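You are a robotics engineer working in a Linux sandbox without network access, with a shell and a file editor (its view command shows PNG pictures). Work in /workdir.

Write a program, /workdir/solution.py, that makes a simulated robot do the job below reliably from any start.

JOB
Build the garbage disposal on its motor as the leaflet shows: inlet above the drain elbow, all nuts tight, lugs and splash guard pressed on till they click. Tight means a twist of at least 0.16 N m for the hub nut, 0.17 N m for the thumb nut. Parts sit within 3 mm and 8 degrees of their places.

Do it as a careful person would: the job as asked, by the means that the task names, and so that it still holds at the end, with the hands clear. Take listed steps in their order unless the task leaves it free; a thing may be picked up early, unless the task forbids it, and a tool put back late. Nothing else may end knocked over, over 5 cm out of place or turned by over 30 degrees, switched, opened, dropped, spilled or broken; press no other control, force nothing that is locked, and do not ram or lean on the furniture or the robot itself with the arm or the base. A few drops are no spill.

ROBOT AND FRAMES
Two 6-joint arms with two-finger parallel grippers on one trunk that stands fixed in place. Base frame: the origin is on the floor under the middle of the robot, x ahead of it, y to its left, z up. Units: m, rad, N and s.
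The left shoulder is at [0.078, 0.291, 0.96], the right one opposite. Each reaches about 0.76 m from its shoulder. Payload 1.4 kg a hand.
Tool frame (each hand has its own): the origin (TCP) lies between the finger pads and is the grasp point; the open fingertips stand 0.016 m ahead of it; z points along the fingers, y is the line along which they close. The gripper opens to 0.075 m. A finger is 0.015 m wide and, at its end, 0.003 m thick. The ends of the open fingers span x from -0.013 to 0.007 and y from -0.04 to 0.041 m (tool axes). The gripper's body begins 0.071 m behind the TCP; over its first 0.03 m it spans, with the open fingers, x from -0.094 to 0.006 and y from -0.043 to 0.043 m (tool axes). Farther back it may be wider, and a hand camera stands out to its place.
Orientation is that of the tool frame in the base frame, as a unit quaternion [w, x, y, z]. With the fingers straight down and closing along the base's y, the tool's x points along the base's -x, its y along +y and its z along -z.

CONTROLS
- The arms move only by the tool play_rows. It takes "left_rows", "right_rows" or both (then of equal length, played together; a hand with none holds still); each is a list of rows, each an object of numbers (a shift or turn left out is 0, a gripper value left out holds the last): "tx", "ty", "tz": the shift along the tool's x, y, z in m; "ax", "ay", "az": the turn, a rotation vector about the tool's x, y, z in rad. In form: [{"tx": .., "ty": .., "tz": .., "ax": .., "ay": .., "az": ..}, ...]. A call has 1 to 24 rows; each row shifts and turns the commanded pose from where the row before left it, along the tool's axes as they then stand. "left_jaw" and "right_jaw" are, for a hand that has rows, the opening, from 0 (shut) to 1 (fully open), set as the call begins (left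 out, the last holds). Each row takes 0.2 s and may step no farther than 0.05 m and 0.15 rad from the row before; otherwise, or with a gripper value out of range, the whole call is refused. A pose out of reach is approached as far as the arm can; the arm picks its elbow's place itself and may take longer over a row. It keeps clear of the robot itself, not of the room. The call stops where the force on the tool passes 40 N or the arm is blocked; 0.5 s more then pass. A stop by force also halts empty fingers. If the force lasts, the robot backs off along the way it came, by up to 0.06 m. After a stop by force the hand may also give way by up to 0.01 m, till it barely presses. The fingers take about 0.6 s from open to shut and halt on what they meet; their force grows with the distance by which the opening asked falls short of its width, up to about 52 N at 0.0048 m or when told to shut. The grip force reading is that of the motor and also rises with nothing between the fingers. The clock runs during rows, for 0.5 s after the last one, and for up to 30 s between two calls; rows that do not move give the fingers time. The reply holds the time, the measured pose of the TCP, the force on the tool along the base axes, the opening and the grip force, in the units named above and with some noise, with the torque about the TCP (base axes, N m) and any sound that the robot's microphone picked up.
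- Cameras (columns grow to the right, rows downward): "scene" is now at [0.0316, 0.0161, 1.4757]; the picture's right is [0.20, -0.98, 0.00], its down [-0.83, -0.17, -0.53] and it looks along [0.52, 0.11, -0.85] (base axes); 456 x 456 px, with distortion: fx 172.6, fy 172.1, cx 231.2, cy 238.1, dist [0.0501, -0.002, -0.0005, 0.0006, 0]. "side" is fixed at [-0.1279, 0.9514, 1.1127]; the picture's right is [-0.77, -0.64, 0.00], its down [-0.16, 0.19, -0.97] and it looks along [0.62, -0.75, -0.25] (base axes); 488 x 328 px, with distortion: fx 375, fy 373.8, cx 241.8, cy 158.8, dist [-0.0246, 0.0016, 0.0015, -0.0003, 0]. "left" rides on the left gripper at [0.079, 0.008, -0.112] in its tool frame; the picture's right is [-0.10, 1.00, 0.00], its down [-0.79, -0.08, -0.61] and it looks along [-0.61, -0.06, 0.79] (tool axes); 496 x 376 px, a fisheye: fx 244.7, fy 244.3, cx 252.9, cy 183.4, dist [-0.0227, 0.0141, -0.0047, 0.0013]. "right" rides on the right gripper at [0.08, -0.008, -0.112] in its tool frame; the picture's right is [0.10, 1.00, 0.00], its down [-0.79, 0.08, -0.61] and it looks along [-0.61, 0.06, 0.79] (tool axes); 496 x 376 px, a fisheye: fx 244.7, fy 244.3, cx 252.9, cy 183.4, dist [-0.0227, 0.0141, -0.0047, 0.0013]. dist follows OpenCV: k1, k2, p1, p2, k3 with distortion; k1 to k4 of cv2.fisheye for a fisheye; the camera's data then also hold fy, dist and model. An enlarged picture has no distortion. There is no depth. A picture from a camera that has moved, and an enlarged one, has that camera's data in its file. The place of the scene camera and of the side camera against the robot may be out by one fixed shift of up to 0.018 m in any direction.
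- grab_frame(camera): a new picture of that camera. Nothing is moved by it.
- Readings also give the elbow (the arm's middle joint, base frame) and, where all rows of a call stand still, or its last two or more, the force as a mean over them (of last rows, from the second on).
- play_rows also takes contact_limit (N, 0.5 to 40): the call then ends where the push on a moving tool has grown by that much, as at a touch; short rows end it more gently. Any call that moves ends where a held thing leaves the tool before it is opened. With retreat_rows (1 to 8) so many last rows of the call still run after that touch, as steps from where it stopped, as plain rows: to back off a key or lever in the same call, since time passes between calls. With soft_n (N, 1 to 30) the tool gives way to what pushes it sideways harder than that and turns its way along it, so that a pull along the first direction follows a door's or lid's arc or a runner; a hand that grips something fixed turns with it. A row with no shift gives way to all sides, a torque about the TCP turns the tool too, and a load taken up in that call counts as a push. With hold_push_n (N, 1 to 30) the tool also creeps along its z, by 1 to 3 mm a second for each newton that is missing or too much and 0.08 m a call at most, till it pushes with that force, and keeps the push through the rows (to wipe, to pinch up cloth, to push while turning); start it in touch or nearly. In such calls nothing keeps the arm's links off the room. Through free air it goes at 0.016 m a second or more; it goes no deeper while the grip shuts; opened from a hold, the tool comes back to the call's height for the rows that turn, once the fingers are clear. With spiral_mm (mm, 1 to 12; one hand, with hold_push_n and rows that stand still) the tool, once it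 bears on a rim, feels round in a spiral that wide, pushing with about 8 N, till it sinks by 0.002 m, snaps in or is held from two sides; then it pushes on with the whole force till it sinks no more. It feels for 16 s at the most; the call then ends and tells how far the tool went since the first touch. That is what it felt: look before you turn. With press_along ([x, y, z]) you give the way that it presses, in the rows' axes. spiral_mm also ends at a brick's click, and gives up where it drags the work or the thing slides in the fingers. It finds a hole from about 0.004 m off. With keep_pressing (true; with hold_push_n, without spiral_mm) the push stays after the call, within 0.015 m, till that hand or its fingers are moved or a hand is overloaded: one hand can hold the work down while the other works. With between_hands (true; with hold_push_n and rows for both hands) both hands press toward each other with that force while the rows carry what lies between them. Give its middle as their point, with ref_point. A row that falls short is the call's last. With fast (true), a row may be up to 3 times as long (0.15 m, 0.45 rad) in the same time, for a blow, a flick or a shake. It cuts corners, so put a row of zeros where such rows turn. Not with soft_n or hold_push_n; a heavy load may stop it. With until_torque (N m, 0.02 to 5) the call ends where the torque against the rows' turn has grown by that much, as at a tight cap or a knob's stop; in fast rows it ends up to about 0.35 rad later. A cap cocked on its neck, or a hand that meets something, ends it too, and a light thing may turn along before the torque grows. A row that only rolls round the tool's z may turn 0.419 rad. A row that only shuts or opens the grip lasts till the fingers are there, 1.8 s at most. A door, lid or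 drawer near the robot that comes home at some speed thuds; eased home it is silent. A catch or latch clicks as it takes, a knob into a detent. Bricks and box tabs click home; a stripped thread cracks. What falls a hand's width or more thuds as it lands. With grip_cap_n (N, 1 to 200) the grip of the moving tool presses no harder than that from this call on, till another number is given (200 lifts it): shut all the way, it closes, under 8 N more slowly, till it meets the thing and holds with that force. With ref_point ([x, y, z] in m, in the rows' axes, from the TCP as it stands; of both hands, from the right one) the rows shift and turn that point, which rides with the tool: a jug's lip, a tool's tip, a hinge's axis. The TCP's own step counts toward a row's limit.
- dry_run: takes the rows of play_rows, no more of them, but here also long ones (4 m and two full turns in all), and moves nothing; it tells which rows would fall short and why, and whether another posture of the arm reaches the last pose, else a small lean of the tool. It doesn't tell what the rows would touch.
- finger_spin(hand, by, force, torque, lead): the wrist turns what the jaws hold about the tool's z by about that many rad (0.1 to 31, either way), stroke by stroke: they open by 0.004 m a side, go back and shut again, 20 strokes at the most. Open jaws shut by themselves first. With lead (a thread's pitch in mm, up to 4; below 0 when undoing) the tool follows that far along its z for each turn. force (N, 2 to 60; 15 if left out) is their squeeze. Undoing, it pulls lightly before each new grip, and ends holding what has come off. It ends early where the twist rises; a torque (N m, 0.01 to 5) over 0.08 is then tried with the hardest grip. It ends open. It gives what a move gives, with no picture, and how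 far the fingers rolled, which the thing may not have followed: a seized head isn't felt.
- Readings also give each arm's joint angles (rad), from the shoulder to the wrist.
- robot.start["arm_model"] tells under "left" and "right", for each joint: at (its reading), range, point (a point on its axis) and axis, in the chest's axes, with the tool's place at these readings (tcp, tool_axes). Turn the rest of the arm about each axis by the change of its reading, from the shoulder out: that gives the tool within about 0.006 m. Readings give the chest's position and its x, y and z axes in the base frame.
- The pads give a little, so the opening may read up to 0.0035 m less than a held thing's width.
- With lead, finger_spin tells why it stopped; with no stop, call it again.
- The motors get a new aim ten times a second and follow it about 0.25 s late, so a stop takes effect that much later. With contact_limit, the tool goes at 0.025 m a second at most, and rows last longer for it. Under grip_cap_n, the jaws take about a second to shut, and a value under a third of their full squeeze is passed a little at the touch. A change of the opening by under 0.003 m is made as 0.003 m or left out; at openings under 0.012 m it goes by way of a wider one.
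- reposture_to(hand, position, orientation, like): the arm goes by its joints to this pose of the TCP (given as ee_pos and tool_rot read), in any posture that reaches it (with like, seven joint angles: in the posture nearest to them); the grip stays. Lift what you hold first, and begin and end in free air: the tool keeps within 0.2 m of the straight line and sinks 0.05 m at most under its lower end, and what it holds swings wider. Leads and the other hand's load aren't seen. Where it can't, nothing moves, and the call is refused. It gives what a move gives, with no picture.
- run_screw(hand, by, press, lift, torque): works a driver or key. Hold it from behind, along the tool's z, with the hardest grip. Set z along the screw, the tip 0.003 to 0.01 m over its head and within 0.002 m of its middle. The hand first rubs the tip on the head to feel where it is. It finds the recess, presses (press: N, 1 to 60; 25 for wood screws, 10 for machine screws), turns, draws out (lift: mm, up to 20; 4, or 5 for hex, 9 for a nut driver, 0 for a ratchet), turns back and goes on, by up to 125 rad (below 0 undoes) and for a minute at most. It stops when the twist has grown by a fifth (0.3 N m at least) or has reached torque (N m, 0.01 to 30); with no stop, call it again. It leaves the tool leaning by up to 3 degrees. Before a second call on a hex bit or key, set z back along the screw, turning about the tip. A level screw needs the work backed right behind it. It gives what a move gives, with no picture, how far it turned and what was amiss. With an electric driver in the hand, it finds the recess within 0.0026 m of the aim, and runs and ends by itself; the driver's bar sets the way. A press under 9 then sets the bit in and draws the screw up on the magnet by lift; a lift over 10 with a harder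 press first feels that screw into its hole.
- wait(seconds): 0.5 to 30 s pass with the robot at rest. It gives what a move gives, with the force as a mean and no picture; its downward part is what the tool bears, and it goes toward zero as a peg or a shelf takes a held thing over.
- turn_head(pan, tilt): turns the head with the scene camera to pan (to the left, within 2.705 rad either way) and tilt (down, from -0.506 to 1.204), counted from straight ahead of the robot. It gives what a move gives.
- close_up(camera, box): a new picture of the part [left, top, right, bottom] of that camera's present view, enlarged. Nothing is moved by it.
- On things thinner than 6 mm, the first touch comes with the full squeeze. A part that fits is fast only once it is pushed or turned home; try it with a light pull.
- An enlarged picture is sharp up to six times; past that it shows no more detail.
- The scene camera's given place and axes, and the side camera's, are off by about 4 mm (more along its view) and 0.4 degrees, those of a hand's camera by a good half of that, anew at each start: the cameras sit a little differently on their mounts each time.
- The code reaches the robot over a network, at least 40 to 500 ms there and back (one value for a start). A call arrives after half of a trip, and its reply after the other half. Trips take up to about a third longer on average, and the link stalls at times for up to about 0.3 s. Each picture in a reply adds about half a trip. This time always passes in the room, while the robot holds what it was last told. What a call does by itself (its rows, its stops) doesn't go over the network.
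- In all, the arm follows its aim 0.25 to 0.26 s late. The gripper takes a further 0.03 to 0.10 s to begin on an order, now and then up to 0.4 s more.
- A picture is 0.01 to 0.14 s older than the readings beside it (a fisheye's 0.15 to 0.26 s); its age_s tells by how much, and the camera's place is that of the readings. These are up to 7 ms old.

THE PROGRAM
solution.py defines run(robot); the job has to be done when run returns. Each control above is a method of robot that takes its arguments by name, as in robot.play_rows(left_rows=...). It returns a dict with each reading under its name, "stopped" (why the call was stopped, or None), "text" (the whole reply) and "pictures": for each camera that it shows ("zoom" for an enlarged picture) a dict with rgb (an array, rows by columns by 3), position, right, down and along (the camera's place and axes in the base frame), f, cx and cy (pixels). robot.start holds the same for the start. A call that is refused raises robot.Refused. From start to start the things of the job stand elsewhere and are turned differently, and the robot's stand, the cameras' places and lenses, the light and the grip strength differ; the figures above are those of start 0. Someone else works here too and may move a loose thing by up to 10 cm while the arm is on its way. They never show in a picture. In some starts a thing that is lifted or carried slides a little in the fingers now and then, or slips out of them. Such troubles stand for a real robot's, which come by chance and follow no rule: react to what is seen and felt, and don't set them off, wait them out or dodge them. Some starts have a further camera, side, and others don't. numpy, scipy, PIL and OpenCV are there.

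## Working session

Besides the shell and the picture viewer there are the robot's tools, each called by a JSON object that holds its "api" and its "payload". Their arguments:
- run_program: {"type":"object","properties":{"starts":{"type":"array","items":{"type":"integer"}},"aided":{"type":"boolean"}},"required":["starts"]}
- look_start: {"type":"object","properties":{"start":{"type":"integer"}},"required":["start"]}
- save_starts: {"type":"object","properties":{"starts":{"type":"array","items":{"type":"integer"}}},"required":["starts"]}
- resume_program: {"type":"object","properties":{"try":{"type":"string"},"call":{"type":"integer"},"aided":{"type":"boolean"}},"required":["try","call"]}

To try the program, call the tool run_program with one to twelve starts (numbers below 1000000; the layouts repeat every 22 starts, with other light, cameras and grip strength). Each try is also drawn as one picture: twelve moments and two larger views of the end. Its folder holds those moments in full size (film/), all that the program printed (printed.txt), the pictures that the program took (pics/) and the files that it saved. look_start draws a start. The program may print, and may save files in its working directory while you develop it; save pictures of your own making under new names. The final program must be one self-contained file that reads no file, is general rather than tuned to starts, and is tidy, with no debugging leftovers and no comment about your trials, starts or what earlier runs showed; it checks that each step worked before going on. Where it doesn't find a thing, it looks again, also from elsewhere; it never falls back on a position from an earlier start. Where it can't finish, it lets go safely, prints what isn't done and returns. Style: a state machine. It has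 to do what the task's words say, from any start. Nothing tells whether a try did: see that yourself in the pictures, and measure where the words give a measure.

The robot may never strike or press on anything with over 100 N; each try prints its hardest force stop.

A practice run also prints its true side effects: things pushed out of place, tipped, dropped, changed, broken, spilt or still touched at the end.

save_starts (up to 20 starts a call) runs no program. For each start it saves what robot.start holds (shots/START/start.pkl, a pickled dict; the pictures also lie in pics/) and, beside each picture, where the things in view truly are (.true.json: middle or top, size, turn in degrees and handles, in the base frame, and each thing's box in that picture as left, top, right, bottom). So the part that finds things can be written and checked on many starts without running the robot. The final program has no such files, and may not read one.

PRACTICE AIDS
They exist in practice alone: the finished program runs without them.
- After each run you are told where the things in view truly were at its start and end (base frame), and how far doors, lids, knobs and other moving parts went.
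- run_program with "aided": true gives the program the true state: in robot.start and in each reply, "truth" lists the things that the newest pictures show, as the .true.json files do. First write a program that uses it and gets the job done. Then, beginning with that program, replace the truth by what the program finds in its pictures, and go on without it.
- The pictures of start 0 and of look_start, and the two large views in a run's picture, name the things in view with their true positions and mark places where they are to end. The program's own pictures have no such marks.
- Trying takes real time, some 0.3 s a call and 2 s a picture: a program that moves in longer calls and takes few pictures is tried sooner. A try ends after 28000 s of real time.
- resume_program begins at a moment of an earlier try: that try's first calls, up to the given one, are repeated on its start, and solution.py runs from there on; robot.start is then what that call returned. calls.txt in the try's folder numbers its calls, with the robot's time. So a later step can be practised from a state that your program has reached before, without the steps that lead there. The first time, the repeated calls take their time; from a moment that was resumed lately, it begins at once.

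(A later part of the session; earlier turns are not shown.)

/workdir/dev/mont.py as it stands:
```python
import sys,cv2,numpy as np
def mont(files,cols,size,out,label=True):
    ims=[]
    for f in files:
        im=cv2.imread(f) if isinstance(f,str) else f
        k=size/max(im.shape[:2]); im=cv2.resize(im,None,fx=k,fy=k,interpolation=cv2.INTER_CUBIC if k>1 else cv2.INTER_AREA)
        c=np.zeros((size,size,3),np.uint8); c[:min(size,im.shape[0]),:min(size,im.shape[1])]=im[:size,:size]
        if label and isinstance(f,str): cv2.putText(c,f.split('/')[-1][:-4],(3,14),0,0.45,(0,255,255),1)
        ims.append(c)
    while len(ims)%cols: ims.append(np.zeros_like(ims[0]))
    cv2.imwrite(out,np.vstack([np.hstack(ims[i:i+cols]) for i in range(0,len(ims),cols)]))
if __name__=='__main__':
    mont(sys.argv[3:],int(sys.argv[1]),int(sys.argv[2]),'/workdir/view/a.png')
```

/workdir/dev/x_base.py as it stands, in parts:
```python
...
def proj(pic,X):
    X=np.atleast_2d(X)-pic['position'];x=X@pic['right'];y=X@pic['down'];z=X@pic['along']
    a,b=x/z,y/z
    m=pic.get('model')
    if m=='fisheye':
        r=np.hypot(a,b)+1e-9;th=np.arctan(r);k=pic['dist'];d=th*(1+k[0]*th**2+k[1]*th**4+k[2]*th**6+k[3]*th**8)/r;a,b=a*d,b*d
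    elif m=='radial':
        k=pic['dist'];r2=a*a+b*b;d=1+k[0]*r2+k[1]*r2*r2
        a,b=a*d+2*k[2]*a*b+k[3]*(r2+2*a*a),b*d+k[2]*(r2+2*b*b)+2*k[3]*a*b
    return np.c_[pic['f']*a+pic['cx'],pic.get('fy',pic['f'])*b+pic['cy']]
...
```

View /workdir/view/a.png

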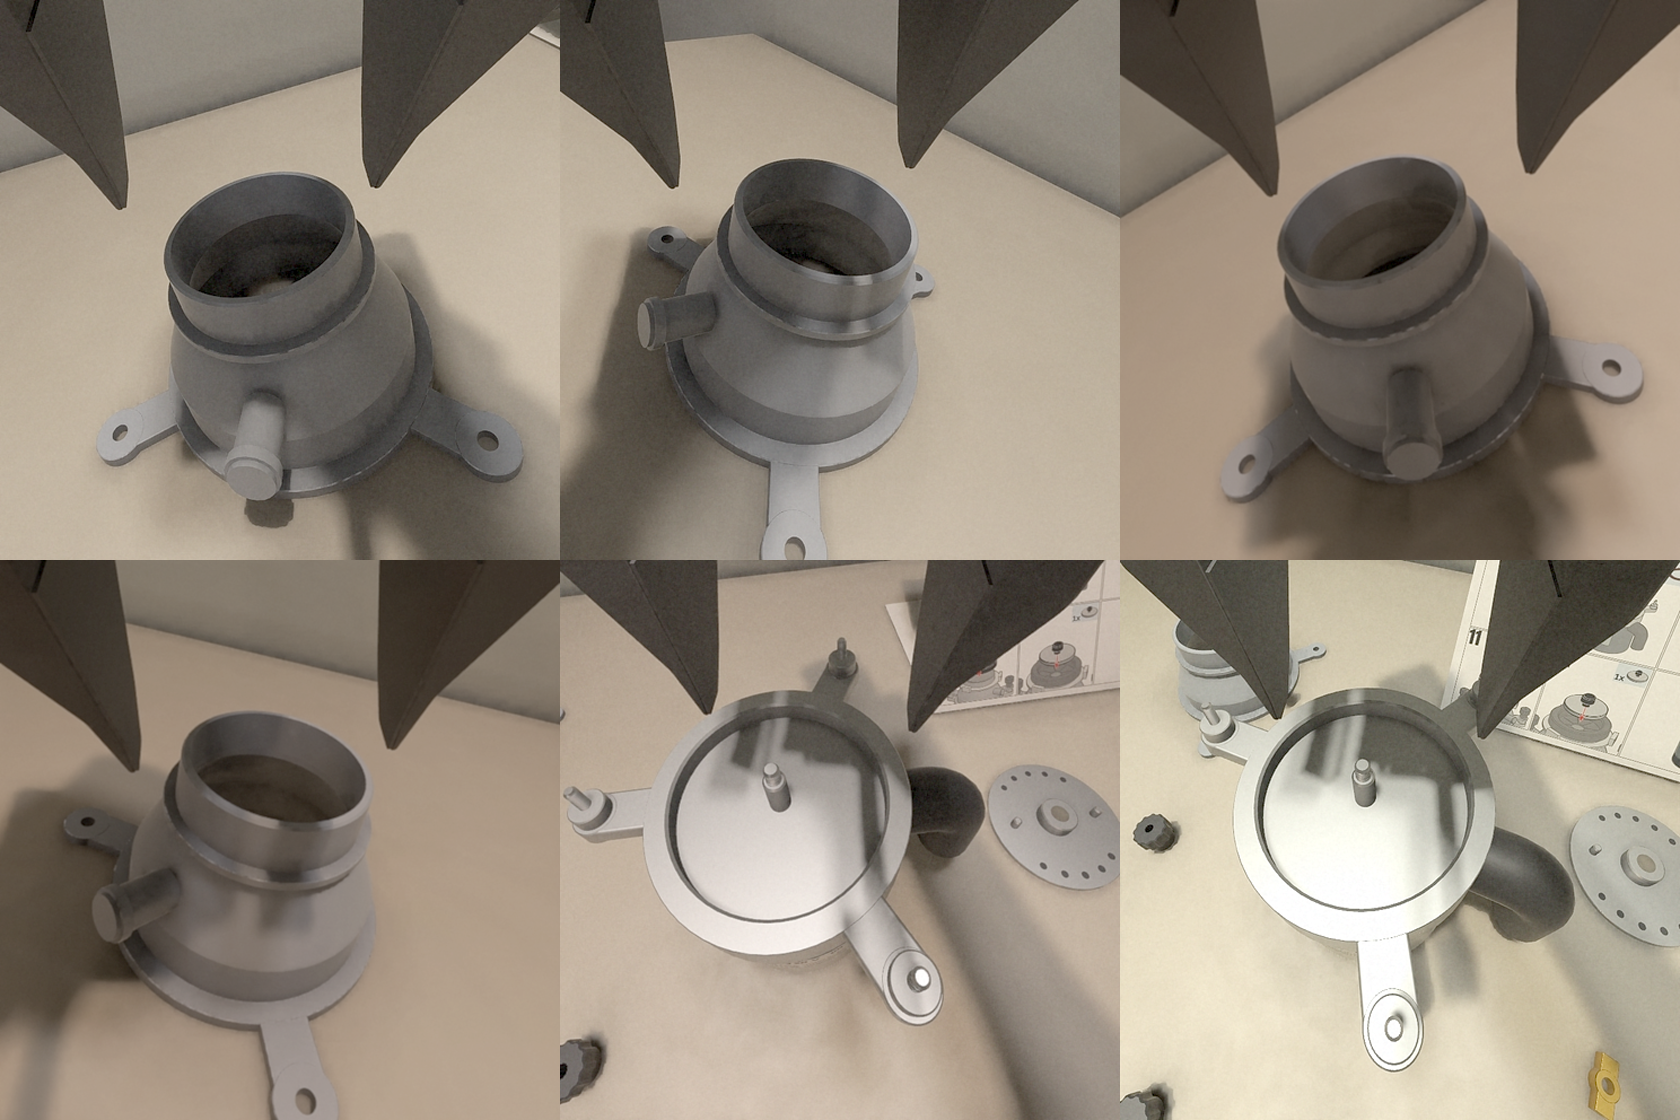

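View /workdir/view/b.png

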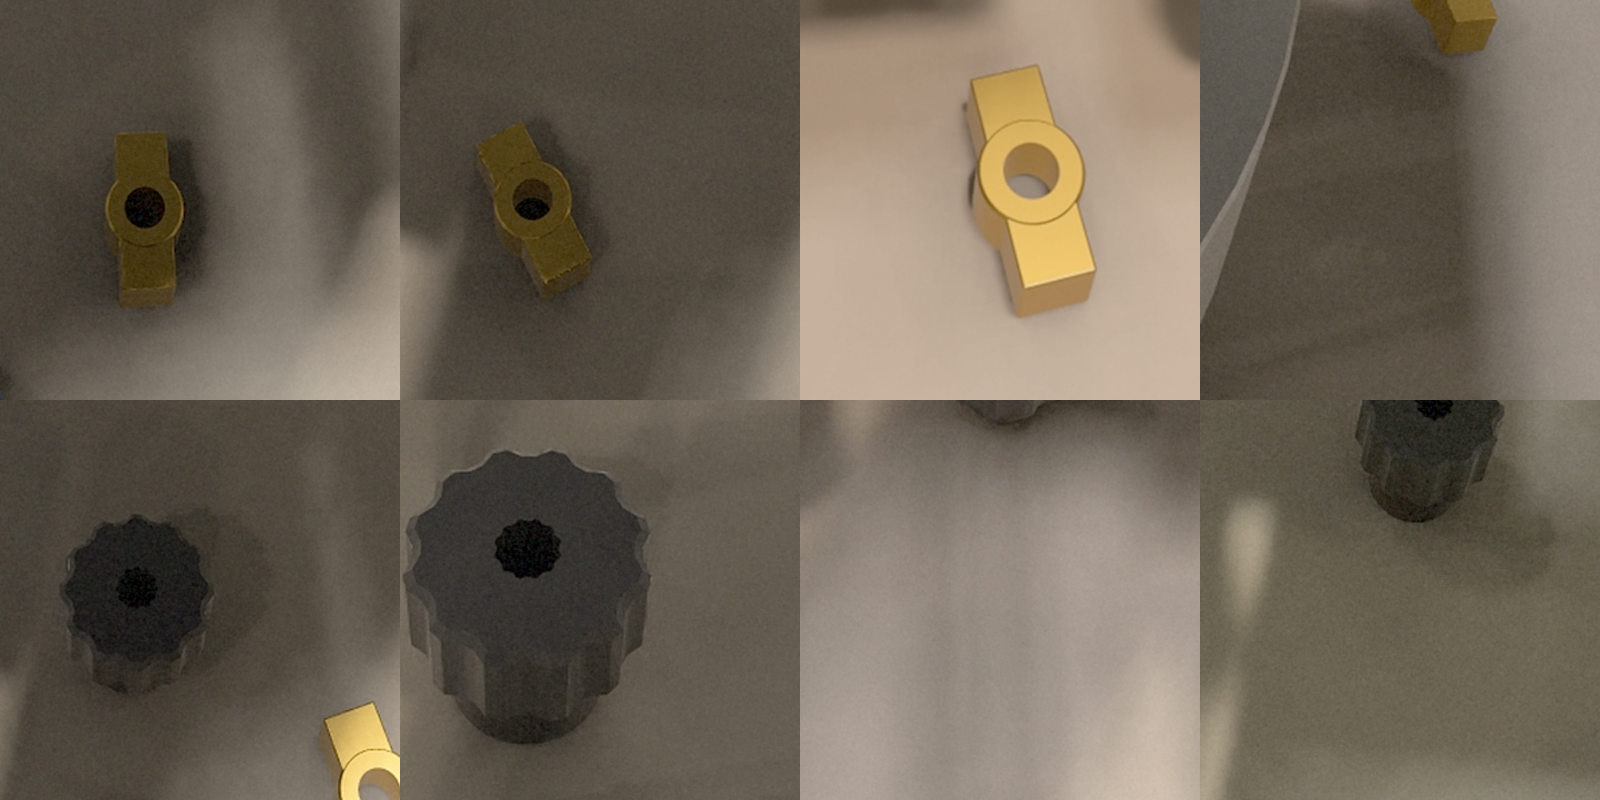

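```bash
mkdir -p /workdir/src; cd /workdir; cat > src/a_geom.py <<'E'
"""Builds the garbage disposal on its motor, in the order of the leaflet."""
import numpy as np
import cv2
from scipy.spatial.transform import Rotation

cv2.setNumThreads(1)
MM = 0.001
DEG = np.pi / 180
UP = np.array([0.0, 0.0, 1.0])
TABLE_Z = 0.74


# ---------------------------------------------------------------- poses

def rot(axis, angle):
    c, s = np.cos(angle), np.sin(angle)
    i, j = (axis + 1) % 3, (axis + 2) % 3
    R = np.eye(3)
    R[i, i], R[i, j], R[j, i], R[j, j] = c, -s, s, c
    return R


def rot_exp(v):
    return cv2.Rodrigues(np.asarray(v, float))[0]


def rot_log(R):
    return Rotation.from_matrix(R).as_rotvec()


def pose(p=(0, 0, 0), R=None):
    T = np.eye(4)
    T[:3, 3] = p
    if R is not None:
        T[:3, :3] = R
    return T


def flat(x, y, z=TABLE_Z, yaw=0.0):
    return pose((x, y, z), rot(2, yaw))


def inv(T):
    return pose(-T[:3, :3].T @ T[:3, 3], T[:3, :3].T)


def apply(T, X):
    return np.asarray(X, float) @ T[:3, :3].T + T[:3, 3]


def nudge(T, d):
    """T shifted by d[:3] and turned about its own origin by d[3:], both in the outer axes."""
    return pose(T[:3, 3] + d[:3], rot_exp(d[3:]) @ T[:3, :3])


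def apart(A, B):
    """The nudge that takes B to A."""
    return np.r_[A[:3, 3] - B[:3, 3], rot_log(A[:3, :3] @ B[:3, :3].T)]


def shifted(T, d):
    return pose(T[:3, 3] + d, T[:3, :3])


def yaw_of(T):
    return np.arctan2(T[1, 0] - T[0, 1], T[0, 0] + T[1, 1])


def lean_of(T):
    return np.arccos(np.clip(T[2, 2], -1, 1))


def wrap(a, period=2 * np.pi):
    return (a + period / 2) % period - period / 2


def heading(a):
    return np.array([np.cos(a), np.sin(a), 0.0])


def skew(v):
    return np.array([[0, -v[2], v[1]], [v[2], 0, -v[0]], [-v[1], v[0], 0]])


def norm(v, axis=-1):
    return np.linalg.norm(v, axis=axis)


def spread(shift, turn):
    """Covariance of a nudge, from its deviations in mm and degrees (one number or three each)."""
    return np.diag(np.r_[np.broadcast_to(shift, 3) * MM, np.broadcast_to(turn, 3) * DEG] ** 2)


# ---------------------------------------------------------------- meshes

class Mesh:
    """A solid made of sheets of quads. A sheet is a grid [ring, corner, xyz] in mm, closed round the rings."""

    def __init__(self, *sheets):
        quads, ends, normals = [], [], []
        for G in sheets:
            G = G * MM
            H = np.roll(G, -1, axis=1)
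            Q = np.stack([G[:-1], H[:-1], H[1:], G[1:]], axis=2)
            N = np.cross(Q[:, :, 2] - Q[:, :, 0], Q[:, :, 3] - Q[:, :, 1])
            N /= norm(N)[..., None] + 1e-18
            quads.append(np.concatenate([Q, N[:, :, None]], axis=2).reshape(-1, 5, 3))
            closed = np.allclose(G[0], G[-1])
            below = np.concatenate([N[-1:] if closed else -N[:1], N])
            above = np.concatenate([N, -N[-1:]])
            rings = slice(0, len(G) - closed)
            ends += [np.stack([G, H], axis=2)[rings], np.stack([G[:-1], G[1:]], axis=2)]
            normals += [np.stack([below, above], axis=2)[rings], np.stack([np.roll(N, 1, axis=1), N], axis=2)]
        quads = np.concatenate(quads)
        self.quads, self.quad_normals = quads[:, :4], quads[:, 4]
        self.ends = np.concatenate([e.reshape(-1, 2, 3) for e in ends])
        self.normals = np.concatenate([n.reshape(-1, 2, 3) for n in normals])
        self.crease = (self.normals[:, 0] * self.normals[:, 1]).sum(1) < np.cos(28 * DEG)
        corners = self.quads.reshape(-1, 3)
        self.middle = np.array([0, 0, (corners[:, 2].min() + corners[:, 2].max()) / 2])
        self.radius = norm(corners - self.middle).max()


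def lathe(profile, n=48, at=(0, 0, 0), shape=1.0, phase=0.0):
    """A sheet turned about z from (radius, height) points that run up the outside."""
    r, z = np.array(profile, float).T
    a = phase + np.arange(n) * 2 * np.pi / n
    r = r[:, None] * (shape * np.ones(n))
    return np.stack([r * np.cos(a), r * np.sin(a), z[:, None] * np.ones(n)], axis=2) + at


def block(x0, x1, y0, y1, z0, z1):
    ring = np.array([[x1, y0], [x1, y1], [x0, y1], [x0, y0]], float)
    mid = np.tile(ring.mean(0), (4, 1))
    return np.stack([np.c_[xy, np.full(4, z)] for xy, z in ((mid, z0), (ring, z0), (ring, z1), (mid, z1))])


def turned(sheet, degrees, axis=2):
    return sheet @ rot(axis, degrees * DEG).T


def tube(path, radius, n=16):
    """A pipe along (x, z) points in the plane y = 0."""
    path = np.array(path, float)
    t = np.gradient(path, axis=0)
    t /= norm(t)[:, None]
    a = np.arange(n) * 2 * np.pi / n
    c, s = radius * np.cos(a), radius * np.sin(a)
    G = np.stack([path[:, :1] + t[:, 1:] * c, np.tile(s, (len(path), 1)), path[:, 1:] - t[:, :1] * c], axis=2)
    return np.concatenate([G, np.tile(G[-1].mean(0), (1, n, 1))])
E
cat > src/c_vision.py <<'E'


# ---------------------------------------------------------------- pictures

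class View:
    """An undistorted picture and the pose T of its camera (x right, y down, z along)."""

    def __init__(self, rgb, T, f, cx, cy):
        self.rgb, self.T, self.f, self.c = rgb, T, f, np.array([cx, cy], float)
        self.log = np.log(rgb.astype(np.float32) + 14)
        self.cache = {}

    def project(self, X):
        P = apply(inv(self.T), X)
        return self.f * P[..., :2] / np.maximum(P[..., 2:], 1e-3) + self.c

    def rays(self, uv):
        d = (np.asarray(uv, float) - self.c) / self.f
        return np.concatenate([d, np.ones(d.shape[:-1] + (1,))], axis=-1) @ self.T[:3, :3].T

    def on_plane(self, uv, z):
        d = self.rays(uv)
        return self.T[:3, 3] + d * ((z - self.T[2, 3]) / d[..., 2:])

    def scale_at(self, X):
        """Pixels to the metre at a point."""
        return self.f / max(apply(inv(self.T), X)[2], 0.02)

    def inside(self, uv, margin=3):
        h, w = self.rgb.shape[:2]
        return (uv >= margin).all(-1) & (uv[..., 0] < w - margin) & (uv[..., 1] < h - margin)

    def smooth(self, blur):
        """The blurred log picture, and the grain of its edge response at each pixel."""
        if blur not in self.cache:
            img = cv2.GaussianBlur(self.log, (0, 0), blur)
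            step = max(1, int(round(blur)))
            response = sharp_steps(img[::3, ::step])
            level = img.mean(2)
            bins = np.clip((level - 2.6) / 0.3, 0, 9)
            sampled = bins[::3, ::step][:, 4:-4].astype(int)
            centres = [b for b in range(10) if (sampled == b).sum() > 150]
            grain = [np.percentile(response[sampled == b], 40) for b in centres]
            grain = np.interp(bins, np.array(centres) + 0.5, grain).astype(np.float32)
            self.cache[blur] = img, np.maximum(grain, 0.002)
        return self.cache[blur]


def camera_pose(picture):
    axes = np.array([picture['right'], picture['down'], picture['along']], float).T
    u, _, v = np.linalg.svd(axes)
    return pose(picture['position'], u @ v)


def lens_pixels(picture, P):
    """Pixels of points given in the camera's frame, through the lens of a whole picture."""
    r = np.hypot(P[..., 0], P[..., 1]) + 1e-9
    k = picture.get('dist', np.zeros(5))
    if picture.get('model') == 'fisheye':
        t = np.arctan2(r, P[..., 2])
        g = t * (1 + k[0] * t ** 2 + k[1] * t ** 4 + k[2] * t ** 6 + k[3] * t ** 8) / r
        a, b = P[..., 0] * g, P[..., 1] * g
    else:
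        z = np.maximum(P[..., 2], 1e-3)
        x, y = P[..., 0] / z, P[..., 1] / z
        s = np.minimum(x * x + y * y, 6)
        g = 1 + k[0] * s + k[1] * s * s
        a = x * g + 2 * k[2] * x * y + k[3] * (s + 2 * x * x)
        b = y * g + 2 * k[3] * x * y + k[2] * (s + 2 * y * y)
    return np.stack([picture['f'] * a + picture['cx'], picture.get('fy', picture['f']) * b + picture['cy']], -1)


def sharp_steps(lines):
    """Strength of sharp steps along lines [line, place, colour]; soft shadow edges give none."""
    g = lines[:, 2:] - lines[:, :-2]
    ridge = g[:, 3:-3] - 0.5 * (g[:, :-6] + g[:, 6:])
    agree = np.where(ridge * g[:, 3:-3] > 0, np.minimum(np.abs(ridge), np.abs(g[:, 3:-3])), 0)
    return np.sqrt((agree ** 2).mean(2))


# ---------------------------------------------------------------- fitting meshes to pictures

def hidden(view, X, solids):
    """Which points lie behind a face of one of the (mesh, pose) pairs."""
    eye = view.T[:3, 3]
    uv = view.project(X).astype(np.float32)
    result = np.zeros(len(X), bool)
    for mesh, T in solids:
        local_eye = apply(inv(T), eye)
        front = ((local_eye - mesh.quads[:, 0]) * mesh.quad_normals).sum(1) > 0
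        Q, N = mesh.quads[front], mesh.quad_normals[front]
        corners = view.project(apply(T, Q)).astype(np.float32)
        lo, hi = corners.min(1), corners.max(1)
        i, j = np.nonzero((uv[:, :1] >= lo[:, 0]) & (uv[:, :1] <= hi[:, 0])
                          & (uv[:, 1:] >= lo[:, 1]) & (uv[:, 1:] <= hi[:, 1]))
        side = np.roll(corners, -1, axis=1)[j] - corners[j]
        to = uv[i, None] - corners[j]
        within = (side[..., 0] * to[..., 1] - side[..., 1] * to[..., 0] <= 1e-4).all(1)
        depth = ((Q[j, 0] - apply(inv(T), X[i])) * N[j]).sum(1)
        result[i[within & (depth > 0.12 * MM)]] = True
    return result


def outline(view, mesh, T, others=(), count=500):
    """Points on the mesh's visible edges (its own frame), their directions, and where they lie on which edge."""
    eye = apply(inv(T), view.T[:3, 3])
    facing = ((eye - mesh.ends[:, :1]) * mesh.normals).sum(2) > 0
    edges = np.flatnonzero((facing[:, 0] != facing[:, 1]) | (mesh.crease & facing.any(1)))
    uv = view.project(apply(T, mesh.ends[edges]))
    length = norm(uv[:, 1] - uv[:, 0]) * view.inside(uv.mean(1), -60)
    total = np.cumsum(length)
    at = np.arange(0.5, total[-1], max(total[-1] / (1.6 * count), 2.0))
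    k = np.searchsorted(total, at)
    part = 1 - (total[k] - at) / length[k]
    ends = mesh.ends[edges[k]]
    along = ends[:, 1] - ends[:, 0]
    X = ends[:, 0] + part[:, None] * along
    world = apply(T, X)
    keep = view.inside(view.project(world)) & ~hidden(view, world, [(mesh, T), *others])
    return X[keep], (along / norm(along)[:, None])[keep], edges[k][keep], part[keep]


def edge_normals(view, T, X, along):
    uv = view.project(apply(T, X))
    t = view.project(apply(T, X + 1e-4 * along)) - uv
    t /= norm(t)[:, None] + 1e-12
    return uv, np.c_[-t[:, 1], t[:, 0]]


def edge_jacobian(view, T, X, normal):
    """How far, in pixels along its normal, each point moves under a nudge of T."""
    world = apply(T, X)
    P = apply(inv(view.T), world)
    g = np.c_[normal, -(normal * P[:, :2]).sum(1) / P[:, 2]] * (view.f / P[:, 2:])
    g = g @ view.T[:3, :3].T
    return np.c_[g, np.cross(world - T[:3, 3], g)]


def edge_evidence(view, uv, normal, reach, blur):
    """For each point, how surely (0 to 1) a sharp edge crosses its normal at each step, and exactly where."""
    img, grain = view.smooth(blur)
    step = max(1.0, blur)
    n = int(np.ceil(reach / step))
    t = np.arange(-n - 5, n + 6) * step
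    tangent = np.c_[normal[:, 1], -normal[:, 0]]
    lines = 0
    for s in (-2 * step, 0, 2 * step):
        at = ((uv + s * tangent)[:, None] + t[:, None] * normal[:, None]).astype(np.float32)
        lines = lines + cv2.remap(img, at, None, cv2.INTER_LINEAR, borderMode=cv2.BORDER_REPLICATE) / 3
    s = sharp_steps(lines)
    floor = cv2.remap(grain, uv[:, None].astype(np.float32), None, cv2.INTER_NEAREST,
                      borderMode=cv2.BORDER_REPLICATE) * 3.5 + 0.008
    left, mid, right = s[:, :-2], s[:, 1:-1], s[:, 2:]
    peak = (mid > left) & (mid >= right)
    offset = np.where(peak, 0.5 * (left - right) / np.minimum(left - 2 * mid + right, -1e-9), 0)
    ratio = (mid / floor) ** 3
    return peak * ratio / (1 + ratio), t[5:-5] + offset * step


def match(evidence, place, shift, width):
    """Each point's likely edge offset near its shift, and the trust in it."""
    w = evidence * np.exp(-0.5 * ((place - shift[:, None]) / width) ** 2)
    total = w.sum(1)
    return (w * place).sum(1) / (total + 1e-9), total / (total + 0.15)


def edge_map(view, shrink):
    """Sharp edges of the shrunken picture, one layer for each of eight directions."""
    key = ('map', shrink)
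    if key not in view.cache:
        img = cv2.GaussianBlur(view.log, (0, 0), 1.1)
        img = img - 0.9 * cv2.GaussianBlur(img, (0, 0), 3.0)
        gx, gy = (cv2.Sobel(img, cv2.CV_32F, *d, scale=0.25) for d in ((1, 0), (0, 1)))
        xx, yy, xy = (cv2.blur((g * h).mean(2), (3, 3)) for g, h in ((gx, gx), (gy, gy), (gx, gy)))
        power = np.hypot(xx - yy, 2 * xy)
        strength = power / (power + (3.0 * view.smooth(1.0)[1] + 0.008) ** 2)
        angle = 0.5 * np.arctan2(2 * xy, xx - yy)
        size = (view.rgb.shape[1] // shrink, view.rgb.shape[0] // shrink)
        layers = []
        for k in range(8):
            layer = (strength * np.cos(angle - k * np.pi / 8) ** 12).astype(np.float32)
            layer = cv2.dilate(layer, np.ones((shrink | 1, shrink | 1), np.uint8))
            layer = cv2.resize(layer[:size[1] * shrink, :size[0] * shrink], size, interpolation=cv2.INTER_AREA)
            layers.append(layer - 0.7 * cv2.blur(layer, (13, 13)))
        view.cache[key] = np.array(layers)
    return view.cache[key]


def sweep(view, mesh, T, others, reach, shrink, best=2):
    """Slides the mesh's outline over the picture; gives the best (score, pixel shift) pairs."""
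    X, along = outline(view, mesh, T, others, 160)[:2]
    if len(X) < 20:
        return []
    uv, normal = edge_normals(view, T, X, along)
    n = int(np.ceil(reach / shrink)) + 1
    layers = np.pad(edge_map(view, shrink), ((0, 0), (n, n + 1), (n, n + 1)))
    windows = np.lib.stride_tricks.sliding_window_view(layers, (2 * n + 1, 2 * n + 1), axis=(1, 2))
    k = np.round(np.arctan2(normal[:, 1], normal[:, 0]) * 8 / np.pi).astype(int) % 8
    u, v = ((uv + 0.5) // shrink).astype(int).T
    score = windows[k, v, u].mean(0)
    peaks = np.argwhere(score >= cv2.dilate(score, np.ones((5, 5), np.uint8)))
    peaks = peaks[np.argsort(-score[tuple(peaks.T)])[:best]]
    return [(score[tuple(p)], (p[::-1] - n) * float(shrink)) for p in peaks]


class Fit:
    """A mesh's pose T, its covariance, and the share of its outline that the picture bears out."""

    def __init__(self, T, cov, score, points):
        self.T, self.cov, self.score, self.points = T, cov, score, points


def refine(view, mesh, T, prior, cov, others=(), widths=(6, 3, 1.5)):
    """Draws the mesh's edges onto those of the picture, held loosely to a prior pose."""
    stiff = np.linalg.inv(cov)
    for width in widths:
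        X, along = outline(view, mesh, T, others, 250 if width > 2 else 500)[:2]
        if len(X) < 20:
            return Fit(T, cov, 0.0, 0)
        uv, normal = edge_normals(view, T, X, along)
        J = edge_jacobian(view, T, X, normal)
        evidence, place = edge_evidence(view, uv, normal, 3.5 * width, 1.5 if width > 4 else 1.0)
        away = apart(T, prior)
        d = np.zeros(6)
        for w in width * np.array([1, 1, 0.8, 0.8, 0.65, 0.65, 0.55, 0.55]):
            target, trust = match(evidence, place, J @ d, w)
            weight = trust * min(1.0, 60 / len(X)) / (0.5 * w) ** 2
            H = J.T @ (weight[:, None] * J) + stiff
            d = np.linalg.solve(H, J.T @ (weight * target) - stiff @ away)
        T = nudge(T, d)
    near = evidence * np.exp(-0.5 * ((place - (J @ d)[:, None]) / 1.2) ** 2)
    return Fit(T, np.linalg.inv(H), near.max(1).mean(), len(X))


def locate(view, mesh, prior, cov, others=(), yaws=(0.0,), tries=3):
    """Finds a mesh in a picture, within about three deviations of the prior pose."""
    middle = apply(prior, mesh.middle)
    scale = view.scale_at(middle)
    ray = middle - view.T[:3, 3]
    ray /= norm(ray)
    lever = np.c_[np.eye(3), -skew(middle - prior[:3, 3])]
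    P = apply(inv(view.T), middle)
    A = np.c_[np.eye(2), -P[:2] / P[2]] * scale @ view.T[:3, :3].T @ lever
    S = A @ cov @ A.T
    gain = cov @ A.T @ np.linalg.inv(S + np.eye(2))
    reach = min(3 * np.sqrt(np.linalg.eigvalsh(S)[1]) + 4, 260)
    shrink = int(np.clip(max(mesh.radius * scale / 45, reach / 45), 2, 5))
    rest = cov - gain @ A @ cov
    depth = ray @ lever @ rest @ lever.T @ ray
    depth_step = 1.5 * shrink / (mesh.radius * scale) * P[2]
    steps = min(int(2.5 * np.sqrt(depth) / depth_step + 0.3), 3)
    found = []
    for yaw in yaws:
        start = prior @ flat(0, 0, 0, yaw)
        for k in range(-steps, steps + 1):
            push = rest @ lever.T @ ray / (depth + 1e-14) * k * depth_step
            for score, shift in sweep(view, mesh, nudge(start, push), others, reach, shrink):
                cost = 0.002 * shift @ np.linalg.solve(S + 9 * np.eye(2), shift)
                found.append((score - cost, start, push + gain @ shift))
    found.sort(key=lambda c: -c[0])
    best = Fit(prior, cov, 0.0, 0)
    for score, start, d in found[:tries]:
        if score < 0.6 * found[0][0]:
            break
        fit = refine(view, mesh, nudge(start, d), start, cov, others, (2.0 * shrink, 1.0 * shrink, 1.5))
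        if fit.score > best.score:
            best = fit
    return best
E
cat > dev/models.py <<'E'
# parametric models, for measuring
import sys; sys.path.insert(0,'/workdir/dev')
from lib import *
def ring(ri,ro,z0,z1,c,ci=0):
    p=[(ri,z0),(ro-c,z0),(ro,z0+c),(ro,z1-c),(ro-c,z1)]
    p+=[(ri+ci,z1),(ri,z1-ci)] if ci else [(ri,z1)]
    return p+[(ri,z0)]
def seal(ri=6.4,ro=14,h=10,c=1): return Mesh(lathe(ring(ri,ro,0,h,c),32))
def turntable(R=50,t=4,c=.5,rh=12,h=16,ch=1,ri=6.4,pr=30,pa=3,ph=14,pc=.6,hr=42,ha=2.5,hs=18):
    s=[lathe([(ri,0),(R,0),(R,t-c),(R-c,t),(rh,t),(rh,h-ch),(rh-ch,h),(ri,h),(ri,0)],48)]
    for k in (1,-1):
        s.append(lathe([(pa,t),(pa,ph-pc),(pa-pc,ph),(0,ph)],16,(k*pr,0,0)))
        for j in range(-2,3): s.append(turned(lathe([(ha,t+.05),(0,t+.05)],16,(0,k*hr,0)),j*hs))
    return Mesh(*s)
def lug(ri=3.3,ro=6.5,h=11,c=.3,L=13,w=4,hw=10,zw=0.):
    return Mesh(lathe([(ri,0),(ro,0),(ro,h-c),(ro-c,h),(ri,h),(ri,0)],24),block(5,L,-w,w,zw,hw),block(-L,-5,-w,w,zw,hw))
def hub(R=13,h=13,c=1,ri=4.5): return Mesh(lathe(ring(ri,R,0,h,c),6))
def thumb(R=12.5,h=28,c=.8,ri=3.3,rs=8.5,z=12,d=.08):
    k=np.tile([1,1-d/2,1-d,1-d/2],12)
    return Mesh(lathe([(rs,z),(R,z+.01),(R,h-c),(R-c,h),(ri,h),(ri,0)],48,shape=k),lathe([(ri,0),(rs,0),(rs,z+.01)],24))
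def grind(ri=52,ro=55.5,h=32,c=.6): return Mesh(lathe(ring(ri,ro,0,h,c),64))
def gasket(ri=56.5,ro=67,h=9,c=1): return Mesh(lathe(ring(ri,ro,0,h,c),64))
def guard(ro=50,h=20,c=2,ri=36,ci=2,zf=8,rh=10,zh=7): return Mesh(lathe([(ro-c,0),(ro,c),(ro,h-c),(ro-c,h),(ri+ci,h),(ri,h-ci),(ri,zf),(rh,zh),(rh,zh-1)],48))
def stopper(R=35,t=6,c=1,rk=11,h=30,ck=1.5,zk=17,rs=6): return Mesh(lathe([(0,0),(R,0),(R,t-c),(R-c,t),(0,t)],48),lathe([(rs,t),(rs,zk),(rk-ck,zk+.01),(rk,zk+ck),(rk,h-ck),(rk-ck,h),(0,h)],32))
def mount(ri=41,ro=54,t=5,c=.5,a=53,b=62,w=11,z0=8,h=16):
    return Mesh(lathe(ring(ri,ro,0,t,c),64),*[turned(block(a,b,-w,w,z0,h),k*120+30) for k in range(3)])
def hopper(R=67,t=6,rb=58,zb=20,rc=42,zc=56,rs=44,zs=60,rn=40,h=84,ri=37,c=1,zi=62,E=93,re=12,rh=4,w=10,te=6,iz=40,ir=8,ir2=9.5,ix=72,ix2=80):
    s=[lathe([(R,0),(R,t),(rb,t),(rb,zb),(rc,zc),(rs,zc+.01),(rs,zs),(rn,zs),(rn,h-c),(rn-c,h),(ri,h),(ri,zi),(52,20)],48)]
    for k in (60,180,300):
        s+=[turned(lathe([(rh,0),(re,0),(re,te),(rh,te),(rh,0)],24,(E,0,0)),k),turned(block(62,E-6,-w,w,0,te-.2),k)]
    s.append(turned(lathe([(ir,40),(ir,ix),(ir2,ix+.01),(ir2,ix2),(0,ix2)],20),90,1)+[0,0,iz])
    return Mesh(*s)
def motor(rb=60,zb=112,R=67,H=140,c=.5,ri=56,zf=130,s1=6,z1=153,s2=4,z2=165,sc=1,E=93,w=10,re=12,za=130,zt=140,ro=10,zo=149,rs=3,zs=165,er=16,ez=97,ex=90,eb=22,e0=45):
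    s=[lathe([(rb,0),(rb,zb),(R,zb+.01),(R,H-c),(R-c,H),(ri,H),(ri,zf),(0,zf)],64),lathe([(s1,zf),(s1,z1-sc),(s1-sc,z1),(s2,z1),(s2,z2-sc),(s2-sc,z2),(0,z2)],20)]
    for k in (60,180,300):
        s+=[turned(lathe([(0,za),(re,za),(re,zt),(ro,zt),(ro,zo),(rs,zo),(rs,zs-.6),(rs-.6,zs),(0,zs)],20,(E,0,0)),k),turned(block(62,E-6,-w,w,za,zt-.2),k)]
    a=np.radians(np.arange(0,91,15))
    s.append(tube([(55,ez),(ex-5,ez)]+list(zip(ex+eb*np.sin(a),ez-eb+eb*np.cos(a)))+[(ex+eb,ez-eb-5),(ex+eb,e0)],er))
    return Mesh(*s)
MAKE={'disposal motor':motor,'shaft seal':seal,'turntable':turntable,'grind ring':grind,'chamber gasket':gasket,'disposal hopper':hopper,'mounting ring':mount,'disposal stopper':stopper,'swivel lug':lug,'hub nut':hub,'thumb nut':thumb,'splash guard':guard}
OFFS={'disposal motor':(11.5,0),'disposal hopper':(-10.5,0)}
def truth_pose(t):
    y=np.radians(t['yaw']);o=np.array(OFFS.get(t['name'],(0,0))+(0,))*MM
    c=np.array(t['centre'])-rot(2,y)@o
    return flat(c[0],c[1],t['foot_top_z'][0],y)
E
cat > dev/lib.py <<'E'
import os,pickle,glob,json,time,sys
os.environ.setdefault('OMP_NUM_THREADS','1');os.environ.setdefault('OPENBLAS_NUM_THREADS','1')
for _f in ('a_geom','c_vision'): exec(compile(open(f'/workdir/src/{_f}.py').read(),_f,'exec'))
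np.set_printoptions(precision=2,suppress=True,linewidth=170)
from mont import mont
def mkview(p,T=None): return View(p['rgb'],camera_pose(p) if T is None else T,p['f'],p['cx'],p['cy'])
def draw(view,items,k=2,gamma=.6,flip=False,crop=None,others=()):
    im=(255*(view.rgb[...,::-1]/255.)**gamma).astype(np.uint8)
    im=cv2.resize(im,None,fx=k,fy=k,interpolation=cv2.INTER_CUBIC)
    U=[]
    for n,(m,T) in enumerate(items):
        X=outline(view,m,T,[it for j,it in enumerate(items) if j!=n]+list(others),500)[0]
        for u in (view.project(apply(T,X))+.5)*k-.5:
            cv2.circle(im,(int(round(u[0]*16)),int(round(u[1]*16))),14,[(0,0,255),(0,255,0),(255,255,0),(255,0,255)][n%4],-1,cv2.LINE_AA,4);
            if n==0:U.append(u)
    if crop and len(U):
        U=np.array(U);c=(U.max(0)+U.min(0))/2;h=(U.max(0)-U.min(0)).max()/2*crop
        im=cv2.getRectSubPix(im,(int(2*h),int(2*h)),tuple(map(float,c)))
    return im[::-1,::-1].copy() if flip else im
E
cat > dev/t1.py <<'E'
from models import *
L=pickle.load(open('/workdir/dev/set1.pkl','rb'))
ims=[]
for nm,mk in MAKE.items():
    e=[e for e in L if e['name']==nm and e['cam']=='scene' and e['s']==21][0]
    v=mkview(e['pic']);m=mk();T=truth_pose(e['truth'])
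    t0=time.time();f=locate(v,m,T,spread((10,10,.1),(.01,.01,1)))
    print(nm,f.score,f.points,apart(f.T,T)[:3]*1000,round(time.time()-t0,2))
    ims.append(draw(v,[(m,f.T)],k=3,crop=1.25))
mont(ims,4,450,'/workdir/view/a.png')
E
cd dev; python3 t1.py
```

```text
disposal motor 0.39409936190758893 543 [ 2.94 -4.71  0.02] 0.2
shaft seal 0.6573178286152842 257 [-2.1  -1.63  0.04] 0.15
turntable 0.4718306585376364 742 [  1.66 -11.81   0.05] 0.16
grind ring 0.6678052668881161 768 [3.86 1.49 0.16] 0.17
chamber gasket 0.42508684047314244 789 [4.38 5.56 0.03] 0.16
disposal hopper 0.39310001239341613 487 [11.13 -4.56  0.02] 0.16
mounting ring 0.2794106083898803 716 [  1.01 -11.76   0.  ] 0.16
disposal stopper 0.5699694402248302 651 [ -2.35 -10.48   0.08] 0.14
swivel lug 0.7524479198137144 187 [-1.62 -5.93  0.02] 0.14
hub nut 0.5610050057689053 243 [-3.41 -4.66  0.  ] 0.14
thumb nut 0.5212599894841223 330 [ 6.69 -1.69  0.01] 0.14
splash guard 0.20532859356596536 608 [ -4.68 -15.26   0.01] 0.15
```

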